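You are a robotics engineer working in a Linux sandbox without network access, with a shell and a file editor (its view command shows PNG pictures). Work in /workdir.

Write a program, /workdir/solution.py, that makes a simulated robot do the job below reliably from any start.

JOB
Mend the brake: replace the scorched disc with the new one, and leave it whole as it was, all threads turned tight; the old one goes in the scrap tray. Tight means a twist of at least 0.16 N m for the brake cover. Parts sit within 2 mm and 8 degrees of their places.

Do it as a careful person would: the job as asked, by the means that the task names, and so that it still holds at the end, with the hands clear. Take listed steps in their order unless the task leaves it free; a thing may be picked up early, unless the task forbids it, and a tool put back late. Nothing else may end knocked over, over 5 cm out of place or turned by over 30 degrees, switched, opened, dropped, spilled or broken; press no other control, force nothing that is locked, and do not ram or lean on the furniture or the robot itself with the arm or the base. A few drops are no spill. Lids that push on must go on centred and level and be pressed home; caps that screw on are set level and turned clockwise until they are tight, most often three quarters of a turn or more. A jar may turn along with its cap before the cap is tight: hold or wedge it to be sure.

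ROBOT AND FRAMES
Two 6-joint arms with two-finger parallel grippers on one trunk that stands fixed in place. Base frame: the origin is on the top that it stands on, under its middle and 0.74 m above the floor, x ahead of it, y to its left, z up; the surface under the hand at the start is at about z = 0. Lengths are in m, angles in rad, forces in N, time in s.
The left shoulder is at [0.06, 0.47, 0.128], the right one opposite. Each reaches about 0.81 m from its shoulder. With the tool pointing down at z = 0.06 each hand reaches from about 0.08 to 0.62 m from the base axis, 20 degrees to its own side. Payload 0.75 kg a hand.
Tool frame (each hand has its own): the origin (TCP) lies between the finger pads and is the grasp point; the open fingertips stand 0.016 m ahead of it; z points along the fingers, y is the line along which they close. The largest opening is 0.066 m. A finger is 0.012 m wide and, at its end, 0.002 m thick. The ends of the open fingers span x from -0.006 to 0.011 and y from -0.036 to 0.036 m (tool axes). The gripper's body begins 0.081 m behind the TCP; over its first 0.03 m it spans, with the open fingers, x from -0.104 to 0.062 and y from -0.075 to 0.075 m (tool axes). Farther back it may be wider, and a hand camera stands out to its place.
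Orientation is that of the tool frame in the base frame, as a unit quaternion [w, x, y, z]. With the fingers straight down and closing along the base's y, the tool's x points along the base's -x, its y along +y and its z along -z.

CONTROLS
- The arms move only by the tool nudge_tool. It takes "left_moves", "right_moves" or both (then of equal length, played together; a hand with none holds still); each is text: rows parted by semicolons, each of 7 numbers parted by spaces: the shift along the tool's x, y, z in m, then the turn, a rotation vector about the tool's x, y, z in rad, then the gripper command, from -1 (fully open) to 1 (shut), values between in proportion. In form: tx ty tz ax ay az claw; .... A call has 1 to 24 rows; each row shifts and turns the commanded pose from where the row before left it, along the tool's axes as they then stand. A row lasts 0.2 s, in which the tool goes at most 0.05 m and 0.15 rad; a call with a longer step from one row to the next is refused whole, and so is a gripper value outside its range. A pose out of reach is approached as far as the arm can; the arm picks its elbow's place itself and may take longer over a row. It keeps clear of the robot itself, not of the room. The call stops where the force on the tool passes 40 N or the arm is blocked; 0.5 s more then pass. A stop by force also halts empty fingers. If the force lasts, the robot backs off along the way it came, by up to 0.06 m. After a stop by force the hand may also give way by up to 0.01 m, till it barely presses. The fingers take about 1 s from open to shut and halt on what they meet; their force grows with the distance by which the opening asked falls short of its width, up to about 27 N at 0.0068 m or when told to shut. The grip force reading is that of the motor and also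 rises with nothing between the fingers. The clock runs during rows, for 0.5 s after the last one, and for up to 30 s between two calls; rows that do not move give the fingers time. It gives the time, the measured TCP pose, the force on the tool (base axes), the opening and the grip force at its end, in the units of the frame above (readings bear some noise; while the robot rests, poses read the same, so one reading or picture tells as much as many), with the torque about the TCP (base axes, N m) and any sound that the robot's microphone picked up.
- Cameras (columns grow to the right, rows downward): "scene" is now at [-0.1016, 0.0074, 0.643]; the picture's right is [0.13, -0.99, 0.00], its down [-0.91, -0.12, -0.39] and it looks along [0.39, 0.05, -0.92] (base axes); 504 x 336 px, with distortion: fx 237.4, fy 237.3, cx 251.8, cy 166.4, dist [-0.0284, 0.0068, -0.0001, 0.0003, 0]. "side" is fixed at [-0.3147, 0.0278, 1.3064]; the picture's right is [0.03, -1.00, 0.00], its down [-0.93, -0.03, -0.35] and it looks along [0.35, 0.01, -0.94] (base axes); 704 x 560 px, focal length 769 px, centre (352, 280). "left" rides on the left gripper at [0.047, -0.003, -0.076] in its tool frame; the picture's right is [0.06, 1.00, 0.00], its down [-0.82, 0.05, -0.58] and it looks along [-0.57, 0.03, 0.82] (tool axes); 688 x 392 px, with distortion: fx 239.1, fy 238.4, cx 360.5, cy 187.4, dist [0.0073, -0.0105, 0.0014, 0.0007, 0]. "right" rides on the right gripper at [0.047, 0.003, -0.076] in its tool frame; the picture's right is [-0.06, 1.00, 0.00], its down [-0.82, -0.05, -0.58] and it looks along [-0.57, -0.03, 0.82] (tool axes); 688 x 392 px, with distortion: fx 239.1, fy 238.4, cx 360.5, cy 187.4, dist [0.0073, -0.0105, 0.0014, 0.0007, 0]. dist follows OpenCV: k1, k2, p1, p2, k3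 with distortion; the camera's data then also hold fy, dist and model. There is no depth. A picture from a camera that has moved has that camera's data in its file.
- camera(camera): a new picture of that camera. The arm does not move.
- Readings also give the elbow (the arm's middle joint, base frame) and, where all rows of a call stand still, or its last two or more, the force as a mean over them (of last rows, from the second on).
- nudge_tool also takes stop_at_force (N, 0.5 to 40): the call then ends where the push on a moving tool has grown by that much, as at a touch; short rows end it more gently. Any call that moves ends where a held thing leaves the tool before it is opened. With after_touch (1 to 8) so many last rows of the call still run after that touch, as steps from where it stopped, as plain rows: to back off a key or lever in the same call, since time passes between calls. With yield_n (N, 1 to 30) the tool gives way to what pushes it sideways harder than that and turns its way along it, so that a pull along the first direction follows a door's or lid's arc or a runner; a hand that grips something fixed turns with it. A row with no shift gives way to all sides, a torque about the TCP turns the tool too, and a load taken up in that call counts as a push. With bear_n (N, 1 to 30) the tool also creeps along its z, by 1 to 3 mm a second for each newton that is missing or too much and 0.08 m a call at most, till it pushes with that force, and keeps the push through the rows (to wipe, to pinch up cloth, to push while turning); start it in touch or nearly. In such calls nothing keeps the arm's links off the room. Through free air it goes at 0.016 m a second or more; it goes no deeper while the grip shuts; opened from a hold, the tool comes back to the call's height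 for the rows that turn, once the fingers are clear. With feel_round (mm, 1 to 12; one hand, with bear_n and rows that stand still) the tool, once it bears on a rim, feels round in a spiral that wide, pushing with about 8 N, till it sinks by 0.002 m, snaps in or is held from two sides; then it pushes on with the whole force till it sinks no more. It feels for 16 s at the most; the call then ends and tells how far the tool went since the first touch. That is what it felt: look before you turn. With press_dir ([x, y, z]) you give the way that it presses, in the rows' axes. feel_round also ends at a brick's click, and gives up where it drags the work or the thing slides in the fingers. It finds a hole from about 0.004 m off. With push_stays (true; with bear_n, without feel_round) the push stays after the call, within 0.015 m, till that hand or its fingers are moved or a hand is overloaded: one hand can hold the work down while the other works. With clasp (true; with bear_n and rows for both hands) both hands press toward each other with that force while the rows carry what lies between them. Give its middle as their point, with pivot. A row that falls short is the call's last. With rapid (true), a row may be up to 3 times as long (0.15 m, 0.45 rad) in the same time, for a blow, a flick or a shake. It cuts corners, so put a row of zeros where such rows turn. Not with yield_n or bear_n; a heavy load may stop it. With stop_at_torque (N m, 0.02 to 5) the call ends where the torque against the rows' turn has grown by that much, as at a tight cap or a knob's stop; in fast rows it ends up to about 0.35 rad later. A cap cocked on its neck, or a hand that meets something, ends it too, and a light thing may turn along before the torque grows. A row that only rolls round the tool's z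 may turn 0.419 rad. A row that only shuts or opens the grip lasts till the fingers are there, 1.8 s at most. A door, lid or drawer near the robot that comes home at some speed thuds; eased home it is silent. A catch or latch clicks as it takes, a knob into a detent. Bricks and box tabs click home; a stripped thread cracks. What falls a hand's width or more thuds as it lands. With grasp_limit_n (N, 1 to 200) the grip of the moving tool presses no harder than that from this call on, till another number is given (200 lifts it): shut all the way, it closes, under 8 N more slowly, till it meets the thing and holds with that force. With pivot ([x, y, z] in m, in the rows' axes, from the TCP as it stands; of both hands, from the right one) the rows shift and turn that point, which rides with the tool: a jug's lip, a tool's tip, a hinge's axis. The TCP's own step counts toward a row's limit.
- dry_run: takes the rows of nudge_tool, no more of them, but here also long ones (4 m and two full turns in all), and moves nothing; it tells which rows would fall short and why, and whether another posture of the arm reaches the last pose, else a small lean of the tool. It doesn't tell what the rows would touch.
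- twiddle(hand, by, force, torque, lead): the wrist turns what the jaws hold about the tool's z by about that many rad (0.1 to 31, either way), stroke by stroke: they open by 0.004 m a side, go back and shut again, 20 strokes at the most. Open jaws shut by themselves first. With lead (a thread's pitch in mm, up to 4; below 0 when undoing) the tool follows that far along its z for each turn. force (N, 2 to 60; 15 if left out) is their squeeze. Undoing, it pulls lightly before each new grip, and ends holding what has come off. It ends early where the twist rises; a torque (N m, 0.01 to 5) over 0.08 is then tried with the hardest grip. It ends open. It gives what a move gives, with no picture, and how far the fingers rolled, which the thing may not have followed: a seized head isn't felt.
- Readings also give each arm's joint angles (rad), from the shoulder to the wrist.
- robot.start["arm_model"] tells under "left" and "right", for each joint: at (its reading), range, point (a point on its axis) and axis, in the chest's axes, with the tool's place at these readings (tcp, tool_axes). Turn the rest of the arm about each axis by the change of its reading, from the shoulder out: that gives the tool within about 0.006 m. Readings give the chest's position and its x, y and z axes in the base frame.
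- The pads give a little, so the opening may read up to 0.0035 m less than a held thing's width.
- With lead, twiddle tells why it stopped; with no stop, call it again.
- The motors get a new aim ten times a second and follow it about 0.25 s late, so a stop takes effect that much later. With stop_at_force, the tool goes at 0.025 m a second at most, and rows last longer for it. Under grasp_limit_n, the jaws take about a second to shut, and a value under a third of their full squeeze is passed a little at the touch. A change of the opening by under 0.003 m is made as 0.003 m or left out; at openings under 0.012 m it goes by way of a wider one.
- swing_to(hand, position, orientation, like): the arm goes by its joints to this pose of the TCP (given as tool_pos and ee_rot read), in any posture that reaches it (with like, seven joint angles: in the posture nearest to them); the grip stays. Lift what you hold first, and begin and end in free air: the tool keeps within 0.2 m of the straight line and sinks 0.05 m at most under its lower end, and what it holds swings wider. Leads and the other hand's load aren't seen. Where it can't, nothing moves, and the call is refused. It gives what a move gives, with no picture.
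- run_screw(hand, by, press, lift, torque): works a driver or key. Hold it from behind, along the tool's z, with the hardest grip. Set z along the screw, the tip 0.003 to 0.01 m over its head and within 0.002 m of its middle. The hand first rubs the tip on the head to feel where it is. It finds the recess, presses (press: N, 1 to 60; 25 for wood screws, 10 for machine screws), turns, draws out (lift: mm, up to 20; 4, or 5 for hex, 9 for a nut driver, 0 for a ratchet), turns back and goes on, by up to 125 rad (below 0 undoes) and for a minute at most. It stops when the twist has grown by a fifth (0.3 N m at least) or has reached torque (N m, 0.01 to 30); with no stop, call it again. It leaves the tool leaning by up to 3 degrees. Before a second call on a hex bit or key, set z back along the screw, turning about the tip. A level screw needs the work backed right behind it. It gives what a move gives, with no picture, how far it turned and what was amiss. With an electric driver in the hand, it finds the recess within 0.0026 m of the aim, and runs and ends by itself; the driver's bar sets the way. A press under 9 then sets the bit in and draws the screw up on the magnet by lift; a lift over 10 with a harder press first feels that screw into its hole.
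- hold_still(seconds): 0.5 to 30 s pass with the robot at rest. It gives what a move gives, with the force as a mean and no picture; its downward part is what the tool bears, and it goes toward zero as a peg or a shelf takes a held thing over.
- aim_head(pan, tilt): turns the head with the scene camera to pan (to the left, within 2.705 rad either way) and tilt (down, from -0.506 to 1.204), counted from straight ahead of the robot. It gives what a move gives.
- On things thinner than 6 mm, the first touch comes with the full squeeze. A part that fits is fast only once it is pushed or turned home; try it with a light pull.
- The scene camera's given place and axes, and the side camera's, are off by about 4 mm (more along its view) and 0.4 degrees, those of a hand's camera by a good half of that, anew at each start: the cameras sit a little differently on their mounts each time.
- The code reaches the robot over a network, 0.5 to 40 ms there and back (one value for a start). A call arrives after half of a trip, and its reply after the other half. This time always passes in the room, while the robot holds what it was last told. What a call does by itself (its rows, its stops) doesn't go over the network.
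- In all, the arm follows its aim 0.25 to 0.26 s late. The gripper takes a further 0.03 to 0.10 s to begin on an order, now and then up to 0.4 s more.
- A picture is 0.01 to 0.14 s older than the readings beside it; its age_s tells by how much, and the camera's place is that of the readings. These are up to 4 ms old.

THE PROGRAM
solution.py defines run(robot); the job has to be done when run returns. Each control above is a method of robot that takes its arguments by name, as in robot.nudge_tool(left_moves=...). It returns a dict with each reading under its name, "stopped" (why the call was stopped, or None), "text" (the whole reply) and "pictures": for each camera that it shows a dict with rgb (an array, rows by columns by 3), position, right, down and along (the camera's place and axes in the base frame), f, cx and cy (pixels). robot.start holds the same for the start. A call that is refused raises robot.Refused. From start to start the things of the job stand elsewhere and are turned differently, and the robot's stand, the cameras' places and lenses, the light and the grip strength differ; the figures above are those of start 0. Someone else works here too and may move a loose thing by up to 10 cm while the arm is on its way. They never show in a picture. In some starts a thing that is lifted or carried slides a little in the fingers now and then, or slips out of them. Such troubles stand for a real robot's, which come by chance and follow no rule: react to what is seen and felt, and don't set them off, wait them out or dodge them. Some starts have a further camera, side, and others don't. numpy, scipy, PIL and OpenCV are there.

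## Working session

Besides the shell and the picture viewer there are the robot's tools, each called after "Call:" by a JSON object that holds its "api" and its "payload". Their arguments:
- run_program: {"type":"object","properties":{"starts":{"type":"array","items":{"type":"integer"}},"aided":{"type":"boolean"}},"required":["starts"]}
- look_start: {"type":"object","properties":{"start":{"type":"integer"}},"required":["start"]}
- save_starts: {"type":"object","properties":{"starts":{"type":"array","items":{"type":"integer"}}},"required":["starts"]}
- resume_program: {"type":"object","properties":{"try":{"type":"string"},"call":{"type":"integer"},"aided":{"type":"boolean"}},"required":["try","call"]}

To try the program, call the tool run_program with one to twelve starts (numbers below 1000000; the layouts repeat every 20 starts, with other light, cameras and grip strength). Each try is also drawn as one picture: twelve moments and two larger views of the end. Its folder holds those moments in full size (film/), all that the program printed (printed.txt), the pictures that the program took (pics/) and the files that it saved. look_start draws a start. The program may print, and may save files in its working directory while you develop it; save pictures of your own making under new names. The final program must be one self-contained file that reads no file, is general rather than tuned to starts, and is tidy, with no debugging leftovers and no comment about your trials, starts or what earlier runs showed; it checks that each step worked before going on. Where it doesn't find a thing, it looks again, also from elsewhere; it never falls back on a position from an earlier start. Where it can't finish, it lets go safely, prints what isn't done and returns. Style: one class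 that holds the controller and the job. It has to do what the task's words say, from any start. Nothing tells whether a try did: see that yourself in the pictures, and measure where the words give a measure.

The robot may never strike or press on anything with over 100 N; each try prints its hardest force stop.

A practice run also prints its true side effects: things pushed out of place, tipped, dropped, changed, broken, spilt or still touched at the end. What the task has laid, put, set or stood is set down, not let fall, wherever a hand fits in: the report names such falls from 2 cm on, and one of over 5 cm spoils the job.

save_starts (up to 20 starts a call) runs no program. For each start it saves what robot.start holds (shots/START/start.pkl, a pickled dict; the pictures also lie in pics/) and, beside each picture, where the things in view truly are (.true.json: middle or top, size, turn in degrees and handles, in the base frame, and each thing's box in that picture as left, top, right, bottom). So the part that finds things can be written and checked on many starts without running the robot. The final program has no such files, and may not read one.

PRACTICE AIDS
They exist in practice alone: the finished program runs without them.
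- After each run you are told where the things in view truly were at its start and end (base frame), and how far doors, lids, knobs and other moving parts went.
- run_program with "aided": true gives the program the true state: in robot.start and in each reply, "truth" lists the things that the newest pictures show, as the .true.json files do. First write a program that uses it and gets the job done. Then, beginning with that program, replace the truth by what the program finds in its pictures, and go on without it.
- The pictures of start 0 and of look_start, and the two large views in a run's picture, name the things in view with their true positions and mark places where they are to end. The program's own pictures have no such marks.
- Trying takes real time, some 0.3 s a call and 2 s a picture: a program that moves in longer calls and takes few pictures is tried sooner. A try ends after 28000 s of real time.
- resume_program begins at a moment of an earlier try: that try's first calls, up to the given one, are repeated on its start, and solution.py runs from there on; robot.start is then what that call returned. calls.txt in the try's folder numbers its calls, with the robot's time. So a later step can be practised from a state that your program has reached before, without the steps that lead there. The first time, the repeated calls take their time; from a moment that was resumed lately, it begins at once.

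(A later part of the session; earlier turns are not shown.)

```bash
cd /workdir; cat > dev/lg.sh <<'E'
#!/bin/bash
# lg.sh run from to  (call numbers)
awk -v a=$2 -v b=$3 '$1+0>=a && $1+0<=b && $1 ~ /^[0-9]+$/' /workdir/runs/$1/log.txt | grep -v "== settle\|-> True\|== travel\|== sight" | sed 's/   */ /g; s/\[ /[/g; s/ \]/]/g; s/st \[-\?0\. -\?0\. -\?0\.\]//' | cut -c1-${4:-170}
E
chmod +x dev/lg.sh; dev/lg.sh 015_start2 118 133; echo; dev/lg.sh 015_start12 112 119; echo; dev/lg.sh 015_start3 132 135; echo;  dev/lg.sh 015_start5 7 9; echo; dev/lg.sh 015_start7 176 181; echo;  dev/lg.sh 015_start11 102 108; echo; dev/lg.sh 015_start1 222 250; for s in 7 11; do tail -2 runs/015_start$s/calls.txt | cut -c1-400; done
```

```text
 118 > l 2 [-0.2 0.7 123.6] tilt[0.3 -0.1] yaw 0.5 F [-1.5 5. -3.2] Mz -0.03 w 43.4 st [0.7 -1.3 6.2] T(255 21 111 y-90.0 t0) 
 119 fit magnet s0 0.84 n184 [0.5 0.8 96.9] tilt[-0.3 -0.1] yaw 0.3 T(255 21 111 y-90.0 t0)
 119 == park left t=142
 120 > l 6 [-95.9 101.2 150.9] tilt[-0.3 0.6] yaw 0.7 F [2.1 -7.2 -1.4] Mz -0.10 w 43.4 st [0.4 -1.3 4.7] T(159 122 139 y-90.0 t1) 
 121 > l 7 [-191.5 197.6 58.6] tilt[-0.7 1.3] yaw 0.6 F [1.3 -4.4 -3.4] Mz -0.10 w 43.4 st [-0.5 -2.1 3.5] T(64 219 46 y-89.0 t1) 
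 122 fit magnet s0 0.99 n200 [-190.5 197.2 32.1] tilt[-1.6 1.2] yaw 0.3 T(64 219 46 y-89.0 t1)
 122 == set_down left t=146
 123 > l 3 [-195.9 200.7 38.4] tilt[0.8 0.1] yaw 0.6 F [-0.4 0.2 -0.7] Mz 0.06 w 43.4  T(59 223 26 y-89.0 t1) 
 124 > l 2 [-192.3 200.9 35.1] tilt[1. -0.9] yaw 0.6 F [-2.2 4.6 -3.8] Mz 0.05 w 43.4  T(63 223 23 y-89.0 t1) 
 125 > l 2 [-192.2 193.9 41.6] tilt[0.9 0.4] yaw 0.3 F [-0.2 -1.7 -5.2] Mz -0.03 w 43.4  T(63 216 29 y-89.0 t1) 
 125 == lower left t=149
 126 > l 2 [-192. 195.1 38.1] tilt[1. -0.3] yaw 0.5 F [0.3 -0.6 -0.8] Mz -0.07 w 43.4  T(63 217 26 y-89.0 t1) 
 127 > l 2 [-192.4 195.9 33.1] tilt[0.9 -0.4] yaw 0.7 F [1.3 -0.3 -0.1] Mz -0.09 w 43.4  T(62 218 21 y-89.0 t1) 
 128 > l 2 [-192.7 196.3 28.8] tilt[0.9 -0.4] yaw 0.7 F [0.4 0.1 -0.2] Mz -0.08 w 43.4  T(63 218 16 y-89.0 t1) 
 129 > l 2 [-192.4 195.1 26.8] tilt[0.8 -0.1] yaw 0.7 F [-0.3 3.1 9.7] Mz -0.01 w 43.4  T(63 217 14 y-89.0 t0) 
 130 > l 2 [-192.6 194.9 25.5] tilt[1.2 0.2] yaw 0.8 F [-0.7 6. 18.8] Mz 0.08 w 43.6  T(63 217 14 y-89.0 t0) 
 131 > l 2 [-192.6 194.7 23.5] tilt[1.2 0.3] yaw 0.7 F [0.2 4.6 19.8] Mz 0.08 w 43.6 st [-0. 0.4 -1.7] T(63 216 14 y-89.0 t0) 
 132 > l 2 [-192.8 194.7 22.7] tilt[0.8 0.4] yaw 0.5 F [0.8 8.1 31.9] Mz 0.00 w 43.6  T(63 216 14 y-89.0 t0) 
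 133 > l 2 [-192.8 194.7 22.8] tilt[0.8 0.4] yaw 0.5 F [1. 0.2 4.8] Mz 0.01 w 43.6 st [-0. 0.5 -2.2] T(63 216 14 y-89.0 t0) stopped in row 2 (left hand): the force on the
 133 !! the left arm was stopped: stopped in row 2 (left hand): the force on the tool passed its limit at 41 N (the readings are from after the stop); the commanded pose 
 133 Traceback (most recent call last):

 112 fit magnet s0 0.99 n196 [24.6 232.6 31.3] tilt[-0. 0.9] yaw -0.5 T(175 300 44 y-90.0 t2)
 112 == set_down left t=136
 113 > l 3 [28.4 236.1 39.9] tilt[0.5 0.2] yaw -0.9 F [-0.5 0.5 0.] Mz 0.05 w 43.4  T(177 303 23 y-91.0 t1) 
 113 == lower left t=137
 114 > l 2 [29.7 235. 36.] tilt[0.4 0.1] yaw -0.5 F [-0.1 0.4 -1.3] Mz -0.04 w 43.4  T(179 302 20 y-90.0 t1) 
 115 > l 2 [28.9 236.9 31.9] tilt[0.1 -0.2] yaw -0.4 F [1. -0.6 1.] Mz 0.00 w 43.4  T(178 304 15 y-90.0 t1) 
 116 > l 2 [28.7 236.5 30.1] tilt[0.1 -0.2] yaw -0.3 F [-3.1 3.8 19.4] Mz 0.05 w 43.4  T(178 304 14 y-90.0 t0) 
 117 > l 2 [28.9 236.6 27.8] tilt[0.5 -0.3] yaw -0.4 F [-2.1 5.8 21.] Mz 0.02 w 43.7 st [-0.3 -1.2 -1.5] T(178 304 14 y-90.0 t0) 
 118 > l 2 [29.8 235.4 24.4] tilt[0.6 -0.3] yaw -0.4 F [-1.4 6.7 20.6] Mz -0.02 w 43.7  T(178 302 14 y-90.0 t0) 
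 119 > l 2 [29.7 235.2 24.3] tilt[0.3 -0.2] yaw -0.4 F [-0.3 0.2 1.8] Mz -0.04 w 43.4  T(178 302 14 y-90.0 t0) stopped in row 2 (left hand): the force on the tool passed 
 119 !! the left arm was stopped: stopped in row 2 (left hand): the force on the tool passed its limit at 44 N (the readings are from after the stop); the commanded pose 
 119 Traceback (most recent call last):

 132 > l 2 [-26. 262.9 219.3] tilt[0.3 -0.1] yaw -1.5 F [-0.2 3. -2.6] Mz -0.04 w 65.5 st [1.2 -0. 3.2] 
 132 == lift_off right scorched disc t=160
 132 == grasp_on_brake right scorched disc t=160
 133 > r 1 [-44. -400.6 219.4] tilt[-0.4 -0.9] yaw -1.4 F [0.3 0.1 0.2] Mz 0.06 w 48.1  
 134 > r 15 [-1.6 0.6 119.6] tilt[0.1 0.6] yaw 0.0 F [-2.4 -12. -2.] Mz 0.07 w 48.1  
 135 fit brake s45 0.53 n249 [-1.5 19.2 3.3] tilt[-0.8 -2.7] yaw -4.3 
 135 !! the brake isn't seen where it was
 135 Traceback (most recent call last):

 7 > r 1 [13.3 -299.4 218.9] tilt[-0.3 -0.6] yaw -0.3 F [1.9 1.4 1.8] Mz 0.06 w 65.9  
 8 > r 13 [2.7 1. 157.9] tilt[-0.4 0.6] yaw -89.0 F [-0.4 -4.1 -0.4] Mz 0.07 w 65.9  
 9 fit brake s45 0.28 n51 [23.1 -11.4 0.5] tilt[-4.2 0.9] yaw 1.6 
 9 !! the brake isn't seen where it was
 9 Traceback (most recent call last):

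 176 > l 4 [-109.1 101.3 20.3] tilt[-0.2 -0.3] yaw -29.2 F [-0.1 0. 2.] Mz 0.00 w 47.7  
 177 > l 3 [-109.5 97.3 26.1] tilt[0.1 0.4] yaw -28.8 F [-0.2 -0.6 -2.5] Mz -0.05 w 47.7  
 178 > l 3 [-108.9 101.1 21.8] tilt[-0.2 -0.4] yaw -29.0 F [-0.4 -0.1 2.] Mz -0.04 w 47.7  
 179 > l 2 [-109. 97.9 24.2] tilt[-0.1 0.1] yaw -28.9 F [0.3 2.6 -0.2] Mz 0.02 w 47.7  
 180 > l 1 [-109.6 97.1 24.3] tilt[0.1 0.2] yaw -28.6 F [-0.2 0.9 -0.4] Mz 0.03 w 23.7  
 181 > l 4 [-108.8 96.7 52.8] tilt[0.1 0.8] yaw -28.9 F [0.1 -0.7 -3.9] Mz 0.03 w 0.0  stopped in row 4 (left hand): the held thing left the tool; the commanded pose is n
 181 !! the new disc left the fingers
 181 Traceback (most recent call last):

 102 > l 2 [-0.2 -0.3 117.6] tilt[-0. -0.5] yaw 0.0 F [2.8 -6.8 0.6] Mz 0.08 w 66.0  
 103 fit brake s6 0.88 n440 [-0.1 0.3 0.] tilt[-0. -0.] yaw 0.0 
 103 err [-7.6 -6. -1.1] [-0.6 -1.2 -0.9] tool [0. -0.5 117.6] tilt[-0. -0.5] yaw 0.0
 103 fit magnet s9 0.87 n226 [0.1 0. 64.6] tilt[-0. -0.] yaw 0.2 T(255 20 79 y-90.0 t0)
 103 == close_on left magnet t=127
 104 > l 4 [0.4 -0.3 90.1] tilt[-0. -0.1] yaw 0.1 F [-0.3 -1. 1.7] Mz 0.10 w 66.0  
 105 > l 1 [0.6 0. 89.] tilt[-0. -0.1] yaw 0.0 F [-0.6 0.1 3.6] Mz 0.02 w 43.5  
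 106 > l 4 [0.9 0. 95.1] tilt[-0. -0.5] yaw 0.0 F [-0.1 0.5 -5.8] Mz -0.04 w 43.5  T(256 21 85 y-90.0 t0) 
 107 > l 2 [0.1 -0.7 104.3] tilt[0.2 -0.1] yaw 0.0 F [-1.3 0.5 -6.1] Mz 0.05 w 43.5 st [-0.1 -0.2 2.8] T(254 20 91 y-90.0 t1) 
 108 > l 2 [2.4 -0.7 118.4] tilt[-0.6 0.2] yaw -0.1 F [-0.4 0.1 -2.1] Mz 0.01 w 8.8 st [-0.2 -0.2 4.3] stopped in row 2 (left hand): the held thing left the tool; the com
 108 !! the magnet left the fingers
 108 Traceback (most recent call last):

 222 fit magnet s0 0.74 n177 [-0.2 -0.2 85.5] tilt[0.1 -0.2] yaw -0.2 T(254 20 100 y-101.0 t1)
 222 fit magnet s20 0.74 n178 [-0.3 -0.2 85.5] tilt[0.1 -0.1] yaw -0.1 T(254 20 100 y-101.0 t1)
 222 fit brake s6 0.91 n162 [0.3 0.1 0.1] tilt[-0. 0.] yaw -0.0 
 222 err [-4. -2.1 -0.1] [-1.6 0.1 3.3] tool [-2.1 -0.7 112.9] tilt[0.8 -0.3] yaw -2.4 load [-0.5 -0.3 85.4] tilt[0.2 -0.1] yaw -0.1 grip [-2. 0.3 27.5] [0.6 0.1]
 222 == lower left t=250
 223 > l 2 [-2.6 -0.5 108.9] tilt[0.8 -0.2] yaw -2.4 F [3.7 -9.5 -2.9] Mz 0.05 w 42.6  T(254 20 95 y-101.0 t1) 
 224 > l 2 [-2.6 -0.5 108.4] tilt[0.6 0.1] yaw -2.6 F [0.6 -3.1 8.4] Mz 0.07 w 42.6  T(254 20 95 y-102.0 t0) 
 225 > l 2 [-2.2 -0.9 108.] tilt[0.6 0.2] yaw -2.6 F [-0.7 -2.3 10.3] Mz 0.00 w 42.6 st [0.9 0.2 -2.5] T(255 20 95 y-102.0 t0) 
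 226 fit magnet s0 0.75 n179 [-0.3 -0.7 80.7] tilt[-0.3 0.1] yaw -0.5 T(255 20 95 y-102.0 t0)
 226 fit brake s6 0.91 n163 [-0.3 -0.2 -0.] tilt[0. -0.] yaw 0.1 
 226 err [-3.8 -1.7 -0.1] [-1.6 0.1 3.2] tool [-2. -0.6 108.] tilt[0.6 0.2] yaw -2.6 load [-0.1 -0.4 80.7] tilt[-0.3 0.2] yaw -0.6 grip [-2.2 0.4 27.3] [0.9 -0.1]
 227 > l 2 [-2.2 -0.6 108.1] tilt[0.6 0.4] yaw -2.7 F [1.1 -1.3 -2.7] Mz 0.05 w 42.6  T(255 20 95 y-102.0 t0) 
 228 > l 3 [-2.5 0.4 111.2] tilt[0.7 0.2] yaw -2.7 F [0.2 0.4 -5.8] Mz 0.04 w 42.6  T(254 21 98 y-102.0 t0) 
 229 > l 2 [-2.3 -0.5 117.5] tilt[0.5 0.6] yaw -2.6 F [-0.2 -0.5 -5.9] Mz 0.02 w 42.6 st [0.4 -0.9 1.9] T(255 20 104 y-102.0 t0) 
 229 == line_up left t=256
 230 fit magnet s0 0.72 n176 [-0.3 -0.4 90.2] tilt[-0.7 0.4] yaw -0.9 T(255 20 104 y-102.0 t0)
 230 fit magnet s20 0.72 n175 [-0.2 -0.5 90.3] tilt[-0.9 0.5] yaw -1.2 T(255 20 104 y-102.0 t0)
 230 fit brake s6 0.92 n164 [-0.1 0. -0.] tilt[-0. 0.1] yaw 0.0 
 230 err [-3.7 -1.9 -0.] [-1.6 0.1 3.2] tool [-2.1 -0.6 117.6] tilt[0.5 0.5] yaw -2.6 load [-0.1 -0.6 90.3] tilt[-0.9 0.4] yaw -1.2 grip [-2.3 0.4 27.2] [1.4 -0.2]
 231 > l 2 [-1.3 -0.7 120.1] tilt[1.7 0.4] yaw -1.8 F [-3.5 7.6 -4.7] Mz -0.04 w 42.6  T(255 20 107 y-101.0 t1) 
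 232 > l 2 [-0.4 -0.5 117.9] tilt[1.3 0.3] yaw -1.2 F [0.8 -1.9 0.] Mz -0.02 w 42.6  T(256 20 105 y-101.0 t1) 
 233 > l 2 [-2.4 -0.3 117.7] tilt[1.4 -0.] yaw -1.2 F [0.6 -0.3 -1.7] Mz -0.06 w 42.6  T(254 20 104 y-101.0 t1) 
 234 fit magnet s0 0.74 n178 [-0.8 0.1 90.3] tilt[0.1 -0.1] yaw 0.4 T(254 20 104 y-101.0 t1)
 234 fit magnet s20 0.74 n178 [-0.8 0.1 90.3] tilt[0.1 -0.2] yaw 0.5 T(254 20 104 y-101.0 t1)
 234 fit brake s6 0.91 n163 [-0. -0.2 0.2] tilt[0. 0.] yaw -0.2 
 234 err [-3.6 -1.7 -0.2] [-1.5 0.1 3.4] tool [-2.4 -0.2 117.5] tilt[1.4 -0.1] yaw -1.0 load [-0.8 0.2 90.1] tilt[0.1 -0.2] yaw 0.7 grip [-2.3 0.4 27.3] [1.3 -0.2]
 234 == line_up left t=259
 235 > l 2 [-2.4 -0.4 114.4] tilt[1.4 0.1] yaw -1.3 F [0.2 -0.8 0.1] Mz 0.07 w 42.6  T(254 20 101 y-101.0 t1) 
 236 > l 2 [-1.5 -0.2 112.5] tilt[1.3 0.2] yaw -1.9 F [0.9 -2.1 -1.] Mz 0.08 w 42.6  T(255 20 99 y-102.0 t1) 
 237 fit magnet s0 0.73 n177 [0.1 0.1 85.2] tilt[0.1 0.] yaw -0.2 T(255 20 99 y-102.0 t1)
 237 fit magnet s20 0.73 n177 [0.1 0.1 85.2] tilt[0.1 0.1] yaw -0.2 T(255 20 99 y-102.0 t1)
 237 fit brake s6 0.92 n161 [0.3 0.2 0.2] tilt[-0.1 -0.] yaw 0.1 
 237 err [-3.8 -1.8 -0.4] [-1.5 0.1 3.3] tool [-1.7 -0.3 112.3] tilt[1.4 0.2] yaw -2.0 load [-0.1 -0.1 85.] tilt[0.2 0.1] yaw -0.3 grip [-2.2 0.4 27.3] [1.2 -0.1]
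 237 == lower left t=262
 238 > l 2 [-1.8 -0.2 109.8] tilt[1.4 0.3] yaw -1.7 F [1.5 -1.6 0.5] Mz -0.05 w 42.6  T(255 20 97 y-101.0 t1) 
 239 > l 2 [-1.2 0. 108.] tilt[0.9 -0.2] yaw -1.9 F [1.3 0.5 6.3] Mz 0.01 w 42.6  T(256 21 95 y-102.0 t0) 
 240 > l 2 [-1.1 -0.4 108.] tilt[1. 0.1] yaw -1.8 F [0.4 -1.3 9.9] Mz -0.06 w 42.6  T(256 20 95 y-102.0 t0) 
 241 > l 2 [-0.8 -1. 107.5] tilt[0.9 0.3] yaw -1.5 F [0.6 -2. 12.1] Mz -0.05 w 42.3 st [-0.6 0.1 -3.] T(256 19 95 y-102.0 t0) 
 242 fit magnet s0 0.71 n174 [1.2 -0.7 80.5] tilt[-0.5 -0.1] yaw -0.4 T(256 19 95 y-102.0 t0)
 242 fit magnet s20 0.73 n176 [1.2 -0.7 80.5] tilt[-0.6 -0.2] yaw -0.8 T(256 19 95 y-102.0 t0)
 242 fit brake s6 0.92 n167 [0. -0.2 -0.2] tilt[0. 0.] yaw -0.0 
 242 err [-3.8 -1.7 -0.2] [-1.5 0.1 3.3] tool [-0.8 -0.9 107.7] tilt[0.9 0.3] yaw -1.5 load [1.2 -0.5 80.7] tilt[-0.6 -0.3] yaw -0.7 grip [-2.4 0.5 27.] [1.5 -0.6]
 243 > l 2 [-0.7 -0.4 107.7] tilt[0.9 0.3] yaw -1.5 F [-2.9 5.1 -2.8] Mz -0.02 w 42.3  T(256 20 95 y-102.0 t0) 
 244 > l 3 [-0.3 -0.3 109.4] tilt[0.8 0.2] yaw -1.5 F [-0.3 -0.2 -6.5] Mz -0.05 w 42.3  T(257 20 97 y-102.0 t0) 
 245 > l 2 [-1.1 0.1 117.5] tilt[0.8 0.2] yaw -1.5 F [0.9 0.3 -5.9] Mz -0.05 w 42.3 st [-0. 0.1 2.9] T(256 21 105 y-102.0 t0) 
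 245 == line_up left t=269
 246 > l 2 [-3.1 -0.7 117.5] tilt[1.6 0.6] yaw -1.1 F [3.9 -7. -1.5] Mz -0.05 w 42.3  T(253 19 105 y-102.0 t1) 
 247 > l 2 [-1.3 0.7 115.5] tilt[1.7 0.3] yaw -0.7 F [-2.6 4.1 -1.5] Mz -0.04 w 42.3  T(255 21 103 y-102.0 t1) 
 248 > l 3 [-0.1 -2.1 119.1] tilt[1.2 0.9] yaw -0.5 F [1.4 -2.2 -4.2] Mz 0.02 w 42.3  T(257 18 107 y-101.0 t1) 
 249 > l 2 [-1.4 -1.4 117.7] tilt[1.1 1.] yaw -0.6 F [3.9 -10. -1.5] Mz 0.02 w 42.3  T(256 19 105 y-102.0 t1) 
 250 > l 2 [-2.1 -1.3 119.2] tilt[1.5 0.9] yaw -0.9 F [-3. 8. -5.] Mz -0.02 w 42.3  T(255 19 107 y-102.0 t1) 
180 204.0 s nudge_tool
181 205.2 s nudge_tool
107 132.1 s nudge_tool
108 133.2 s nudge_tool
```

```bash
cd /workdir; ls; ls runs | tail -30; wc -l src/*; cat src/a_vis.py
```

```text
dev
pics
runs
shots
solution.py
src
start0
v
012_start3
012_start4
012_start5
012_start6
012_start7
012_start8
012_start9
013_start10
013_start11
013_start12
013_start13
013_start14
013_start15
013_start16
013_start17
013_start18
013_start19
014_start0
015_start1
015_start10
015_start11
015_start12
015_start2
015_start3
015_start4
015_start5
015_start6
015_start7
015_start8
015_start9
  324 src/a_vis.py
  199 src/b_things.py
  340 src/c_job.py
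  286 src/d_job.py
 1149 total
from types import SimpleNamespace
import cv2
import numpy as np
from scipy.spatial.transform import Rotation

inv = np.linalg.inv
MM = 1e-3
TABLE, METAL, DARK, RED, BLUE, ORANGE, BRASS, BURNT, YELLOW = range(9)
PAINT = np.array([[105, 135, 105], [150, 157, 172], [35, 35, 38], [175, 40, 45], [35, 75, 150],
                  [190, 115, 50], [190, 145, 60], [60, 45, 35], [205, 165, 30]], float)
DOWN = np.diag([-1.0, 1, -1, 1])
JOINTS = [0, 1, 3, 4, 5, 6]
SLACK = np.array([4, 13, 10, 3.5, 2.5, 3.5]) * 1e-3
ROLL_LIMIT = 3.0
OPENING = 0.066
THREAD = 0.007
TIGHT = 0.5
LEAFLET_LEAN = np.radians(26)


def turn(vector):
    return Rotation.from_rotvec(np.asarray(vector, float)).as_matrix()


def turn_of(matrix):
    return Rotation.from_matrix(matrix[:3, :3]).as_rotvec()


def pose(place=(0, 0, 0), axes=None):
    out = np.eye(4)
    out[:3, 3] = place
    if axes is not None:
        out[:3, :3] = axes
    return out


def moved(frame, step):
    return frame @ pose(step[:3], turn(step[3:]))


def step_between(a, b):
    d = inv(a) @ b
    return np.r_[d[:3, 3], turn_of(d)]


def carry(frame, points):
    return np.asarray(points, float) @ frame[:3, :3].T + frame[:3, 3]


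def spread(shift, angle, about=None):
    """Covariance of a small step, given in a frame that lies at `about`."""
    cov = np.diag(np.r_[np.ones(3) * shift, np.ones(3) * angle] ** 2)
    if about is None:
        return cov
    adj = np.kron(np.eye(2), about[:3, :3])
    adj[:3, 3:] = np.cross(about[:3, 3], about[:3, :3].T).T
    return adj @ cov @ adj.T


def make_view(picture):
    rgb = picture["rgb"].astype(np.float32)
    red, green, blue = cv2.split(rgb)
    cloth = (green > 1.12 * red) & (green > 1.08 * blue) & (green > 45)
    if cloth.mean() > 0.03:
        rgb *= (PAINT[TABLE] / np.median(rgb[cloth], axis=0)).astype(np.float32)
    axes = np.array([picture["right"], picture["down"], picture["along"]]).T
    return SimpleNamespace(
        rgb=rgb, soft=cv2.GaussianBlur(rgb, (0, 0), 0.6), hidden=np.zeros(rgb.shape[:2], np.uint8),
        focal=np.array([picture["f"], picture.get("fy", picture["f"])]),
        centre=np.array([picture["cx"], picture["cy"]]) - 0.5,
        dist=np.asarray(picture.get("dist", np.zeros(5)), float),
        pose=pose(picture["position"], Rotation.from_matrix(axes).as_matrix()))


def distort(view, xy):
    k1, k2, p1, p2, k3 = view.dist
    x, y = xy.T
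    r2 = np.minimum(x * x + y * y, 3.5)
    gain = 1 + r2 * (k1 + r2 * (k2 + r2 * k3))
    return np.c_[x * gain + 2 * p1 * x * y + p2 * (r2 + 2 * x * x),
                 y * gain + 2 * p2 * x * y + p1 * (r2 + 2 * y * y)]


def project(view, points):
    return distort(view, points[:, :2] / np.maximum(points[:, 2:], 1e-3)) * view.focal + view.centre


def rays(view, pixels):
    wanted = (np.atleast_2d(pixels) - view.centre) / view.focal
    xy = wanted.copy()
    for _ in range(4):
        xy += wanted - distort(view, xy)
    return np.c_[xy, np.ones(len(xy))]


def sample(image, pixels):
    flat = pixels.reshape(len(pixels), -1, 2).astype(np.float32)
    out = cv2.remap(image, flat, None, cv2.INTER_LINEAR, borderMode=cv2.BORDER_REPLICATE)
    return out.reshape(pixels.shape[:-1] + image.shape[2:])


def rod(paint, radius, low, high, x=0.0, y=0.0, weight=1.0):
    return SimpleNamespace(round=True, paint=paint, half=np.array([radius, radius]) * MM, low=low * MM,
                           high=high * MM, at=np.array([x, y]) * MM, weight=weight)


def block(paint, half_x, half_y, low, high, x=0.0, y=0.0, weight=1.0):
    """A box in mm; with no paint it is a cut through the first solid of its shape."""
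    return SimpleNamespace(round=False, paint=paint, half=np.array([half_x, half_y]) * MM, low=low * MM,
                           high=high * MM, at=np.array([x, y]) * MM, weight=weight)


def outline(solid, eye, counts=None):
    """Points and directions along all lines that may bound the solid as seen from the eye."""
    if counts is None:
        counts = (int(np.clip(solid.half.sum() / 0.0016, 3 if solid.round else 6, 26)), int((solid.high - solid.low) / 0.003))
    per_side, upright = counts
    if solid.round:
        angle = (np.arange(4 * per_side) + 0.5) * np.pi / (2 * per_side)
        ring, way = np.c_[np.cos(angle), np.sin(angle)], np.c_[-np.sin(angle), np.cos(angle)]
        off = eye[:2] - solid.at
        angle = np.arctan2(off[1], off[0]) + np.array([-1, 1]) * np.arccos(
            min(1.0, solid.half[0] / (np.linalg.norm(off) + 1e-9)))
        posts = np.c_[np.cos(angle), np.sin(angle)]
    else:
        posts = np.array([[1.0, 1], [-1, 1], [-1, -1], [1, -1]])
        sides = np.roll(posts, -1, 0) - posts
        share = 0.1 + 0.8 * (np.arange(per_side) + 0.5) / per_side
        ring = (posts[:, None] + sides[:, None] * share[:, None]).reshape(-1, 2)
        way = np.repeat(sides / 2, per_side, 0)
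    levels = [solid.high] if solid.high - solid.low < 0.0003 else [solid.high, solid.low]
    points = [np.c_[ring * solid.half + solid.at, np.full(len(ring), z)] for z in levels]
    ways = [np.c_[way, np.zeros(len(way))]] * len(levels)
    for share in (np.arange(upright) + 0.5) / max(upright, 1):
        points.append(np.c_[posts * solid.half + solid.at, np.full(len(posts), solid.low + share * (solid.high - solid.low))])
        ways.append(np.tile([0, 0, 1.0], (len(posts), 1)))
    return np.vstack(points), np.vstack(ways), counts


def cast(bodies, directions):
    """Depth, number and paint of the first solid that each camera ray meets."""
    depth = np.full(len(directions), np.inf)
    which = np.full(len(directions), -1)
    paint = np.full(len(directions), TABLE)
    number = 0
    for shape, frame in bodies:
        eye = inv(frame)[:3, 3]
        d = directions @ frame[:3, :3] + 1e-12
        flat = (d[:, :2] ** 2).sum(1)
        cuts = [solid for solid in shape if solid.paint is None]
        for solid in shape[:len(shape) - len(cuts)]:
            o = eye[:2] - solid.at
            a, b = (solid.low - eye[2]) / d[:, 2], (solid.high - eye[2]) / d[:, 2]
            enter, leave = np.minimum(a, b), np.maximum(a, b)
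            if solid.round:
                mid = -(d[:, :2] @ o) / flat
                gap = mid ** 2 - (o @ o - solid.half[0] ** 2) / flat
                root = np.where(gap > 0, np.sqrt(np.abs(gap)), -1.0)
                enter, leave = np.maximum(enter, mid - root), np.minimum(leave, mid + root)
            else:
                a, b = (-solid.half - o) / d[:, :2], (solid.half - o) / d[:, :2]
                enter = np.maximum(enter, np.minimum(a, b).max(1))
                leave = np.minimum(leave, np.maximum(a, b).min(1))
            hit = (enter < leave) & (enter > 0) & (enter < depth)
            for cut in cuts if solid is shape[0] else ():
                ends = eye[:2] + np.stack([enter, leave])[..., None] * d[:, :2]
                hit &= np.any(np.abs(ends - cut.at) > cut.half, axis=(0, 2))
            depth[hit], which[hit], paint[hit] = enter[hit], number, solid.paint
            number += 1
    return depth, which, paint


def contour(view, shape, frame, others=()):
    """The visible boundary points of a shape, with their picture normals and colour steps."""
    eye = inv(frame)[:3, 3]
    lines = [outline(solid, eye) for solid in shape]
    points, ways = np.vstack([x[0] for x in lines]), np.vstack([x[1] for x in lines])
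    owner = np.concatenate([np.full(len(x[0]), i) for i, x in enumerate(lines)])
    weight = np.array([solid.weight for solid in shape])[owner]
    seen = carry(frame, points)
    pixels = project(view, seen)
    along = project(view, carry(frame, points + 1e-4 * ways)) - pixels
    size = np.linalg.norm(along, axis=1)
    normal = along[:, ::-1] * [1, -1] / (size[:, None] + 1e-12)
    height, width = view.hidden.shape
    keep = (weight > 0) & (seen[:, 2] > 0.02) & (size * seen[:, 2] > 0.35e-4 * view.focal[0])
    keep &= np.all((pixels > 2) & (pixels < [width - 3, height - 3]), axis=1)
    index = np.flatnonzero(keep)
    index = index[view.hidden[pixels[index, 1].astype(int), pixels[index, 0].astype(int)] == 0]
    bodies = [(shape, frame)] + list(others)
    p, n, z = pixels[index], normal[index], seen[index, 2]
    probes = np.vstack([p - 0.15 * n, p + 0.15 * n, p - 1.3 * n, p + 1.3 * n])
    depth, which, paint = (a.reshape(4, -1) for a in cast(bodies, rays(view, probes)))
    own = which[:2] == np.array([0 if solid.paint is None else i for i, solid in enumerate(shape)])[owner[index]]
    good = (own[0] != own[1]) & (depth[:2].min(0) > z - 0.002) & (depth[2:].min(0) > z - 0.012)
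    good &= (paint[0] == paint[2]) & (paint[1] == paint[3])
    good &= (paint[0] != paint[1]) | (paint[0] == METAL)
    index = index[good]
    return SimpleNamespace(index=index, owner=owner[index], points=points[index], pixels=pixels[index],
                           normal=normal[index], weight=weight[index], paints=paint[:2, good].T,
                           counts=[x[2] for x in lines])


def edge_cues(paints):
    """The colour direction in which each boundary shows; hue counts more than brightness."""
    step = PAINT[paints[:, 1]] - PAINT[paints[:, 0]]
    grey = step.mean(1, keepdims=True)
    dark = np.isin(paints, (DARK, BURNT)).any(1, keepdims=True)
    cue = np.where(dark, step * 0.4 / (np.linalg.norm(step, axis=1, keepdims=True) + 1e-9),
                   (step - grey) / (np.linalg.norm(step - grey, axis=1, keepdims=True) + 1e-9))
    plain = paints[:, 0] == paints[:, 1]
    cue[plain] = 0.15
    return cue, plain


def edge_strength(view, edge, pixels):
    """How much the picture looks like each boundary at the pixels (points x tries x 2)."""
    n = edge.normal[:, None]
    t = n[..., ::-1] * [1, -1]
    step = sum(sample(view.soft, pixels + 0.6 * n + k * t) - sample(view.soft, pixels - 0.6 * n + k * t)
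               for k in (-1, 0, 1)) / 3
    cue, plain = edge_cues(edge.paints)
    value = (step * cue[:, None]).sum(2)
    return np.where(plain[:, None], np.abs(value), value)


def find_edges(view, edge, reach):
    offsets = np.arange(-reach - 0.5, reach + 0.75, 0.5)
    value = edge_strength(view, edge, edge.pixels[:, None] + edge.normal[:, None] * offsets[:, None])
    peak = (value[:, 1:-1] > value[:, :-2]) & (value[:, 1:-1] >= value[:, 2:])
    rank = np.where(peak, value[:, 1:-1], 0) * np.exp(-0.5 * (offsets[1:-1] / (0.8 * reach)) ** 2)
    best = rank.argmax(1) + 1
    rows = np.arange(len(best))
    a, b, c = value[rows, best - 1], value[rows, best], value[rows, best + 1]
    offset = offsets[best] + 0.25 * np.clip((a - c) / np.minimum(a - 2 * b + c, -1e-6), -1, 1)
    trust = np.where(rank.max(1) > 0, np.clip((b - 1.5) / 4, 0, 1), 0)
    return edge.pixels + edge.normal * offset[:, None], trust


def best_shift(view, edge, reach):
    """The picture shift that lays the boundary best on the picture's edges, and its score."""
    grid = np.arange(-reach, reach + 1, 1.5)
    shifts = np.stack(np.meshgrid(grid, grid), -1).reshape(-1, 2)
    every = max(1, len(edge.pixels) // 160)
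    few = SimpleNamespace(normal=edge.normal[::every], paints=edge.paints[::every])
    value = edge_strength(view, few, edge.pixels[::every, None] + shifts)
    score = np.clip(value / 6, 0, 1).mean(0)
    return shifts[score.argmax()], score.max()


def solve(view, frame, points, normal, found, weight, prior, cov, scale):
    """Robust Gauss-Newton steps that lay the points on the found edges."""
    stiff = inv(cov)
    for _ in range(4):
        pixels = project(view, carry(frame, points))
        miss = ((found - pixels) * normal).sum(1)
        nudges = [np.tile(e, (len(points), 1)) for e in np.eye(3)] + [np.cross(e, points) for e in np.eye(3)]
        jac = np.stack([((project(view, carry(frame, points + 1e-5 * d)) - pixels) * normal).sum(1) / 1e-5
                        for d in nudges], 1)
        w = weight / (1 + (miss / scale) ** 2) ** 2 / (2 * scale) ** 2
        info = jac.T @ (jac * w[:, None]) + stiff
        frame = moved(frame, np.linalg.solve(info, jac.T @ (w * miss) + stiff @ step_between(frame, prior)))
    return frame, inv(info), miss


def track(view, shape, prior, cov, others=(), search=0, start=None, reaches=(6, 4, 3, 2, 2)):
    """Fit the pose of a shape in the camera's frame; `score` is the share of its boundary seen."""
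    frame = prior if start is None else start
    out = SimpleNamespace(pose=frame, cov=cov, score=0.0, count=0)
    for reach in ([0] if search else []) + list(reaches):
        edge = contour(view, shape, frame, others)
        if len(edge.points) < 12:
            return out
        if reach:
            found, trust = find_edges(view, edge, reach)
        else:
            found, trust = edge.pixels + best_shift(view, edge, search)[0], 1.0
        frame, after, miss = solve(view, frame, edge.points, edge.normal, found, trust * edge.weight,
                                   prior, cov, 0.45 * reach if reach else search / 4)
    good = trust * (np.abs(miss) < 1.0)
    return SimpleNamespace(pose=frame, cov=after, score=np.average(good, weights=edge.weight),
                           count=good.sum(), edge=edge, found=found, trust=trust, miss=miss)


def finger_lines(width, side):
    """Start, direction and length of the three edges that outline a fingertip, in the tool frame."""
    half = width / 2
    flip = np.array([1, side, 1])
    inner, outer = np.array([-0.001, half, 0.016]) * flip, np.array([0.0081, half + 0.0044, 0.016]) * flip
    return ((inner, np.array([1.0, 0, 0]), 0.009), (outer, np.array([0.176, 0.531, -1]) * flip, 0.025),
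            (inner, np.array([-0.268, 0.051, -1]) * flip, 0.035))


def hide_fingers(view, tool, width):
    height, columns = view.hidden.shape
    for side in (-1, 1):
        tip, back, face = finger_lines(width, side)
        corners = [back[0] + back[1] * back[2], back[0], tip[0] + tip[1] * tip[2], face[0],
                   face[0] + face[1] * 0.066]
        px = project(view, carry(tool, corners))
        rim = columns * (side > 0)
        polygon = np.vstack([px, [px[-1, 0], height], [rim, height], [rim, px[0, 1] - 12], px[0] - [0, 8]])
        cv2.fillPoly(view.hidden, [np.round(polygon).astype(np.int32)], 1)
    view.hidden = cv2.dilate(view.hidden, cv2.getStructuringElement(cv2.MORPH_ELLIPSE, (9, 9)))


def fit_fingers(view, tool, width):
    """The tool's pose in the camera's frame, from the outline of the empty fingers."""
    points, ways = [], []
    for side in (-1, 1):
        for (start, way, length), sign in zip(finger_lines(width, side), (1, 1, -1)):
            shares = np.linspace(0.15, 0.85, 12)
            points.append(start + np.outer(shares * length, way))
            ways.append(np.tile(way * sign * side, (len(shares), 1)))
    points, ways = np.vstack(points), np.vstack(ways)
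    frame = tool
    for reach in (16, 10, 6, 3, 2):
        pixels = project(view, carry(frame, points))
        normal = (project(view, carry(frame, points + 1e-4 * ways)) - pixels)[:, ::-1] * [1, -1]
        normal /= np.linalg.norm(normal, axis=1, keepdims=True)
        edge = SimpleNamespace(pixels=pixels, normal=normal, paints=np.tile([DARK, TABLE], (len(points), 1)))
        found, trust = find_edges(view, edge, reach)
        frame, _, miss = solve(view, frame, points, normal, found, trust, tool, spread(0.003, 0.001), 0.45 * reach)
    return frame, np.mean(trust * (np.abs(miss) < 1))
```

```bash
cd /workdir; cat src/b_things.py
```

```text
# The things of the job

def level(spot):
    """The upright frame at x, y, z and yaw."""
    return pose(spot[:3], turn([0, 0, spot[3]]))


def yaw_of(frame):
    return np.arctan2(frame[1, 0], frame[0, 0])


def lean_of(frame):
    return np.arccos(np.clip(frame[2, 2], -1, 1))


def wrap(angle, period=2 * np.pi):
    return (angle + period / 2) % period - period / 2


def thing(name, shape, bulk, paint, radius, height, **more):
    return SimpleNamespace(name=name, shape=shape, bulk=bulk or [rod(paint, radius, 0, height)], paint=paint,
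                           radius=radius * MM, height=height * MM, pose=None, site="table", **more)


def part(name, shape, paint, radius, height, width, hold, seat, entry, period=0.0, key=None):
    """`width` is the jaws' reading on it and `hold` the TCP's height over its foot. On the brake the
    foot lies at `seat`; it passes over all at the first height of `entry` and is closely guided from the
    second on. `key` is the ring on which its dark slots show: radius, height, angle and half angle."""
    return thing(name, shape, None, paint, radius, height, width=width * MM, hold=hold * MM, seat=seat * MM,
                 entry=np.array(entry) * MM, period=period, key=key)


def housing_shape():
    shape = [block(METAL, 60, 70, 8.6, 8.65), block(DARK, 44, 44, 8.65, 46, weight=0),
             block(METAL, 45.3, 45.3, 46, 54, weight=0.2), block(DARK, 13.8, 11.6, 12, 39.8, y=-51.6, weight=0.3),
             rod(METAL, 33.4, 54, 60, weight=0.3), block(METAL, 6, 6, 60, 73.3, weight=0.3)]
    for i in (-1, 1):
        shape.append(rod(METAL, 2.4, 60, 80, x=27.7 * i, weight=0.2))
        for j in (-1, 1):
            for x, y, low, high, head, socket in ((48.25, 58.3, 8.65, 12.75, 3.8, 1.5),
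                                                  (38.25, 38.25, 54, 56.9, 3.2, 1.1)):
                shape += [rod(METAL, head, low, high, i * x, j * y, weight=0),
                          rod(DARK, socket, high, high + 0.05, i * x, j * y)]
    return shape


def make_things():
    return [
        thing("brake", housing_shape(), [block(METAL, 60, 70, 0, 13), block(METAL, 46, 55, 0, 57, y=-9),
                                         rod(METAL, 33, 0, 80)], METAL, 90, 80),
        thing("tray", [block(YELLOW, 69, 49, 2, 28)], [block(YELLOW, 70, 50, 0, 28)], YELLOW, 66, 28,
              period=np.pi, key=None),
        thing("leaflet", [block(METAL, 60, 212, 0, 300, x=60)], [block(METAL, 60, 212, 0, 300, x=60)], METAL, 0, 0),
        part("cover", [rod(RED, 36.87, 0.6, 44.65), rod(RED, 21.1, 44.65, 63.35)], RED, 37, 64, 42.5, 67.5, 54,
             (93, 72)),
        part("magnet", [rod(METAL, 32.3, 6.35, 6.4), rod(BLUE, 21.95, 6.4, 27.5),
                        rod(DARK, 13.6, 27.5, 27.55, weight=0.5)]
             + [block(None, 3.85, 2.9, 6.3, 6.45, x=28.55 * i, weight=3) for i in (-1, 1)],
             BLUE, 32.5, 28, 43.5, 27, 65, (82, 82), np.pi, (28.5 * MM, 6.4 * MM, 0.0, 0.1)),
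        part("scorched disc", [rod(BURNT, 23, 0.3, 3.65), rod(BURNT, 12.5, 3.65, 20.4)],
             BURNT, 23, 21, 23.7, 23, 61, (80, 74)),
        part("new disc", [rod(ORANGE, 23, 0.6, 3.6), rod(ORANGE, 12.6, 3.6, 20.6),
                          rod(BRASS, 12.6, 20.6, 20.65, weight=0.5), block(DARK, 6.3, 6.3, 20.65, 20.7, weight=2)],
             ORANGE, 23, 21, 23.7, 23, 61, (80, 74), np.pi / 2, (7.4 * MM, 20.7 * MM, np.pi / 4, 0.23))]


def paint_mask(view, paint):
    red, green, blue = cv2.split(view.soft)
    if paint == TABLE:
        mask = (green > 1.1 * red) & (green > 1.06 * blue) & (green > 45)
    elif paint == RED:
        mask = (red > 1.9 * green) & (red > 1.7 * blue) & (green < 1.3 * blue) & (red > 45)
    elif paint == BLUE:
        mask = (blue > 1.7 * red) & (blue > 1.25 * green) & (blue > 50)
    elif paint == BURNT:
        mask = (np.maximum(green, blue) < 85) & (green < 1.12 * red) & (red < 1.6 * green)
    else:
        mask = (red > 1.05 * green) & (green > 1.4 * blue) & (red > 1.8 * blue) & (red > 70)
    return (mask & (view.hidden == 0)).astype(np.uint8)


def on_plane(view, pixels, height):
    """Where the rays of the pixels meet a level plane; rays that don't fall end far away."""
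    ways = rays(view, pixels) @ view.pose[:3, :3].T
    return view.pose[:3, 3] + ways * ((height - view.pose[2, 3]) / np.minimum(ways[:, 2:], -0.05))


def patches(view, mask, height):
    """Each patch of the mask as its outline on a level plane, with its area there."""
    found = []
    for line in cv2.findContours(mask, cv2.RETR_EXTERNAL, cv2.CHAIN_APPROX_NONE)[0]:
        if len(line) >= 14:
            hull = cv2.convexHull(on_plane(view, line[:, 0].astype(float), height)[:, :2].astype(np.float32))
            found.append((hull[:, 0], cv2.contourArea(hull)))
    return found


def find_leaflet(view):
    """The frame of the leaflet's leaning face, at the middle of its foot."""
    red, green, blue = cv2.split(view.soft)
    paper = ((np.minimum(red, green) > 165) & (red > 0.98 * blue) & (green < 1.06 * red)).astype(np.uint8)
    paper = cv2.morphologyEx(paper, cv2.MORPH_CLOSE, np.ones((3, 3), np.uint8))
    sheets = [(area, hull) for hull, area in patches(view, paper, 0.0)
              if area > 0.04 and 0.1 < hull[:, 0].min() < 0.7]
    if not sheets:
        return None
    hull = max(sheets, key=lambda sheet: sheet[0])[1]
    corners = cv2.approxPolyDP(hull, 0.015, True)[:, 0].astype(float)
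    ends = np.stack([corners, np.roll(corners, -1, 0)], 1)
    sides = ends[:, 1] - ends[:, 0]
    across = (np.abs(sides[:, 1]) > 0.2) & (np.abs(sides[:, 1]) > np.abs(sides[:, 0]))
    if not across.any():
        return None
    foot = np.argmin(np.where(across, ends[:, :, 0].mean(1), np.inf))
    yaw = -np.arctan(sides[foot, 0] / sides[foot, 1])
    return level([*ends[foot].mean(0), 0, yaw]) @ pose(axes=turn([0, LEAFLET_LEAN, 0]))


def key_turn(view, item, frame):
    """The turn about its axis that lays a part's slots on the dark places of the picture."""
    radius, height, phase, half = item.key
    angle = np.radians(np.arange(360.0))
    ring = carry(frame, np.c_[radius * np.cos(angle), radius * np.sin(angle), np.full(360, height)])
    pixels = project(view, ring)
    shown = cast([(item.shape, frame)], ring / ring[:, 2:])[0] > ring[:, 2] - 0.002
    shown &= sample(view.hidden, pixels)[:] == 0
    light = np.where(shown, np.log(sample(view.soft, pixels).mean(1) + 10), np.nan)
    flank = int(round(np.degrees(1.8 * half)))
    dip = np.nan_to_num(np.minimum(np.roll(light, flank), np.roll(light, -flank)) - light).clip(0)
    dip = dip.reshape(round(2 * np.pi / item.period), -1).sum(0)
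    dip = sum(np.roll(dip, k) for k in range(-flank // 2 + 1, flank // 2 + 1))
    return wrap(angle[dip.argmax()] - phase, item.period)


def gap_to(solid, points):
    """Signed distance of the points from a solid."""
    flat = np.abs(points[:, :2] - solid.at)
    flat = np.hypot(*flat.T)[:, None] - solid.half[0] if solid.round else flat - solid.half
    gaps = np.c_[flat, points[:, 2] - solid.high]
    return np.linalg.norm(gaps.clip(0), axis=1) + gaps.max(1).clip(max=0)


def hand_balls(width):
    """Centres and radii of balls that fill the hand, in the tool frame."""
    balls = [[0, side * (width / 2 + out), z, size] for side in (-1, 1)
             for out, z, size in ((0.002, 0.011, 0.006), (0.007, -0.002, 0.009), (0.012, -0.02, 0.015),
                                  (0.016, -0.042, 0.022), (0.016, -0.066, 0.024))]
    balls += [[x, y, -0.096, 0.015] for x in (-0.089, -0.045, 0.0, 0.047) for y in (-0.06, 0, 0.06)]
    return np.array(balls + [[0.052, 0, -0.085, 0.02]])


# Kinematics

def make_arm(start, name):
    model = start["arm_model"][name]
    chest = pose(start["chest position"], np.array(start["chest axes"]).T)
    points = carry(chest, np.array(model["point"])[JOINTS])
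    axes = np.array(model["axis"])[JOINTS] @ chest[:3, :3].T
    home = chest @ pose(model["tcp"], Rotation.from_matrix(np.array(model["tool_axes"]).T).as_matrix())
    links = np.linalg.norm(np.diff([points[1], points[2], points[4], home[:3, 3]], axis=0), axis=1)
    return SimpleNamespace(
        name=name, side=np.sign(points[0, 1]), rest=np.array(model["at"])[JOINTS], points=points, home=home,
        axes=axes / np.linalg.norm(axes, axis=1, keepdims=True), span=links[0] + links[1], hand=links[2],
        play=np.zeros(6), strain=np.zeros(6), claw=-1.0, mount=None, shift=np.zeros(3), twist=np.eye(3),
        at_brake=None, load=None, grip=None)


def forward(arm, joints):
    """The tool's pose and its Jacobian."""
    frame, points, axes = np.eye(4), [], []
    for axis, point, angle in zip(arm.axes, arm.points, joints - arm.rest):
        axes.append(frame[:3, :3] @ axis)
        points.append(carry(frame, point))
        spin = turn(axis * angle)
        frame = frame @ pose(point - spin @ point, spin)
    frame = frame @ arm.home
    return frame, np.vstack([np.cross(axes, frame[:3, 3] - np.array(points)).T, np.transpose(axes)])


def inverse(arm, target, joints):
    joints = np.array(joints, float)
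    for _ in range(30):
        frame, jac = forward(arm, joints)
        miss = np.r_[target[:3, 3] - frame[:3, 3], turn_of(target[:3, :3] @ frame[:3, :3].T)]
        if np.abs(miss).max() < 1e-6:
            break
        step = np.linalg.solve(jac.T @ jac + 1e-5 * np.eye(6), jac.T @ miss)
        joints += step * min(1.0, 0.4 / np.abs(step).max())
    return joints


def reach_left(arm, spots):
    """How far hand spots (x, y, z, yaw) are from the limits of reach and of the wrist's roll, in m."""
    off = spots[:, :3] - arm.points[1]
    flat = np.hypot(off[:, 0], off[:, 1])
    roll = np.abs(spots[:, 3] - np.arctan2(off[:, 1], off[:, 0]))
    return np.min([arm.span - np.hypot(flat, off[:, 2] + arm.hand), flat - 0.14, (ROLL_LIMIT - roll) * 0.25], axis=0)
```

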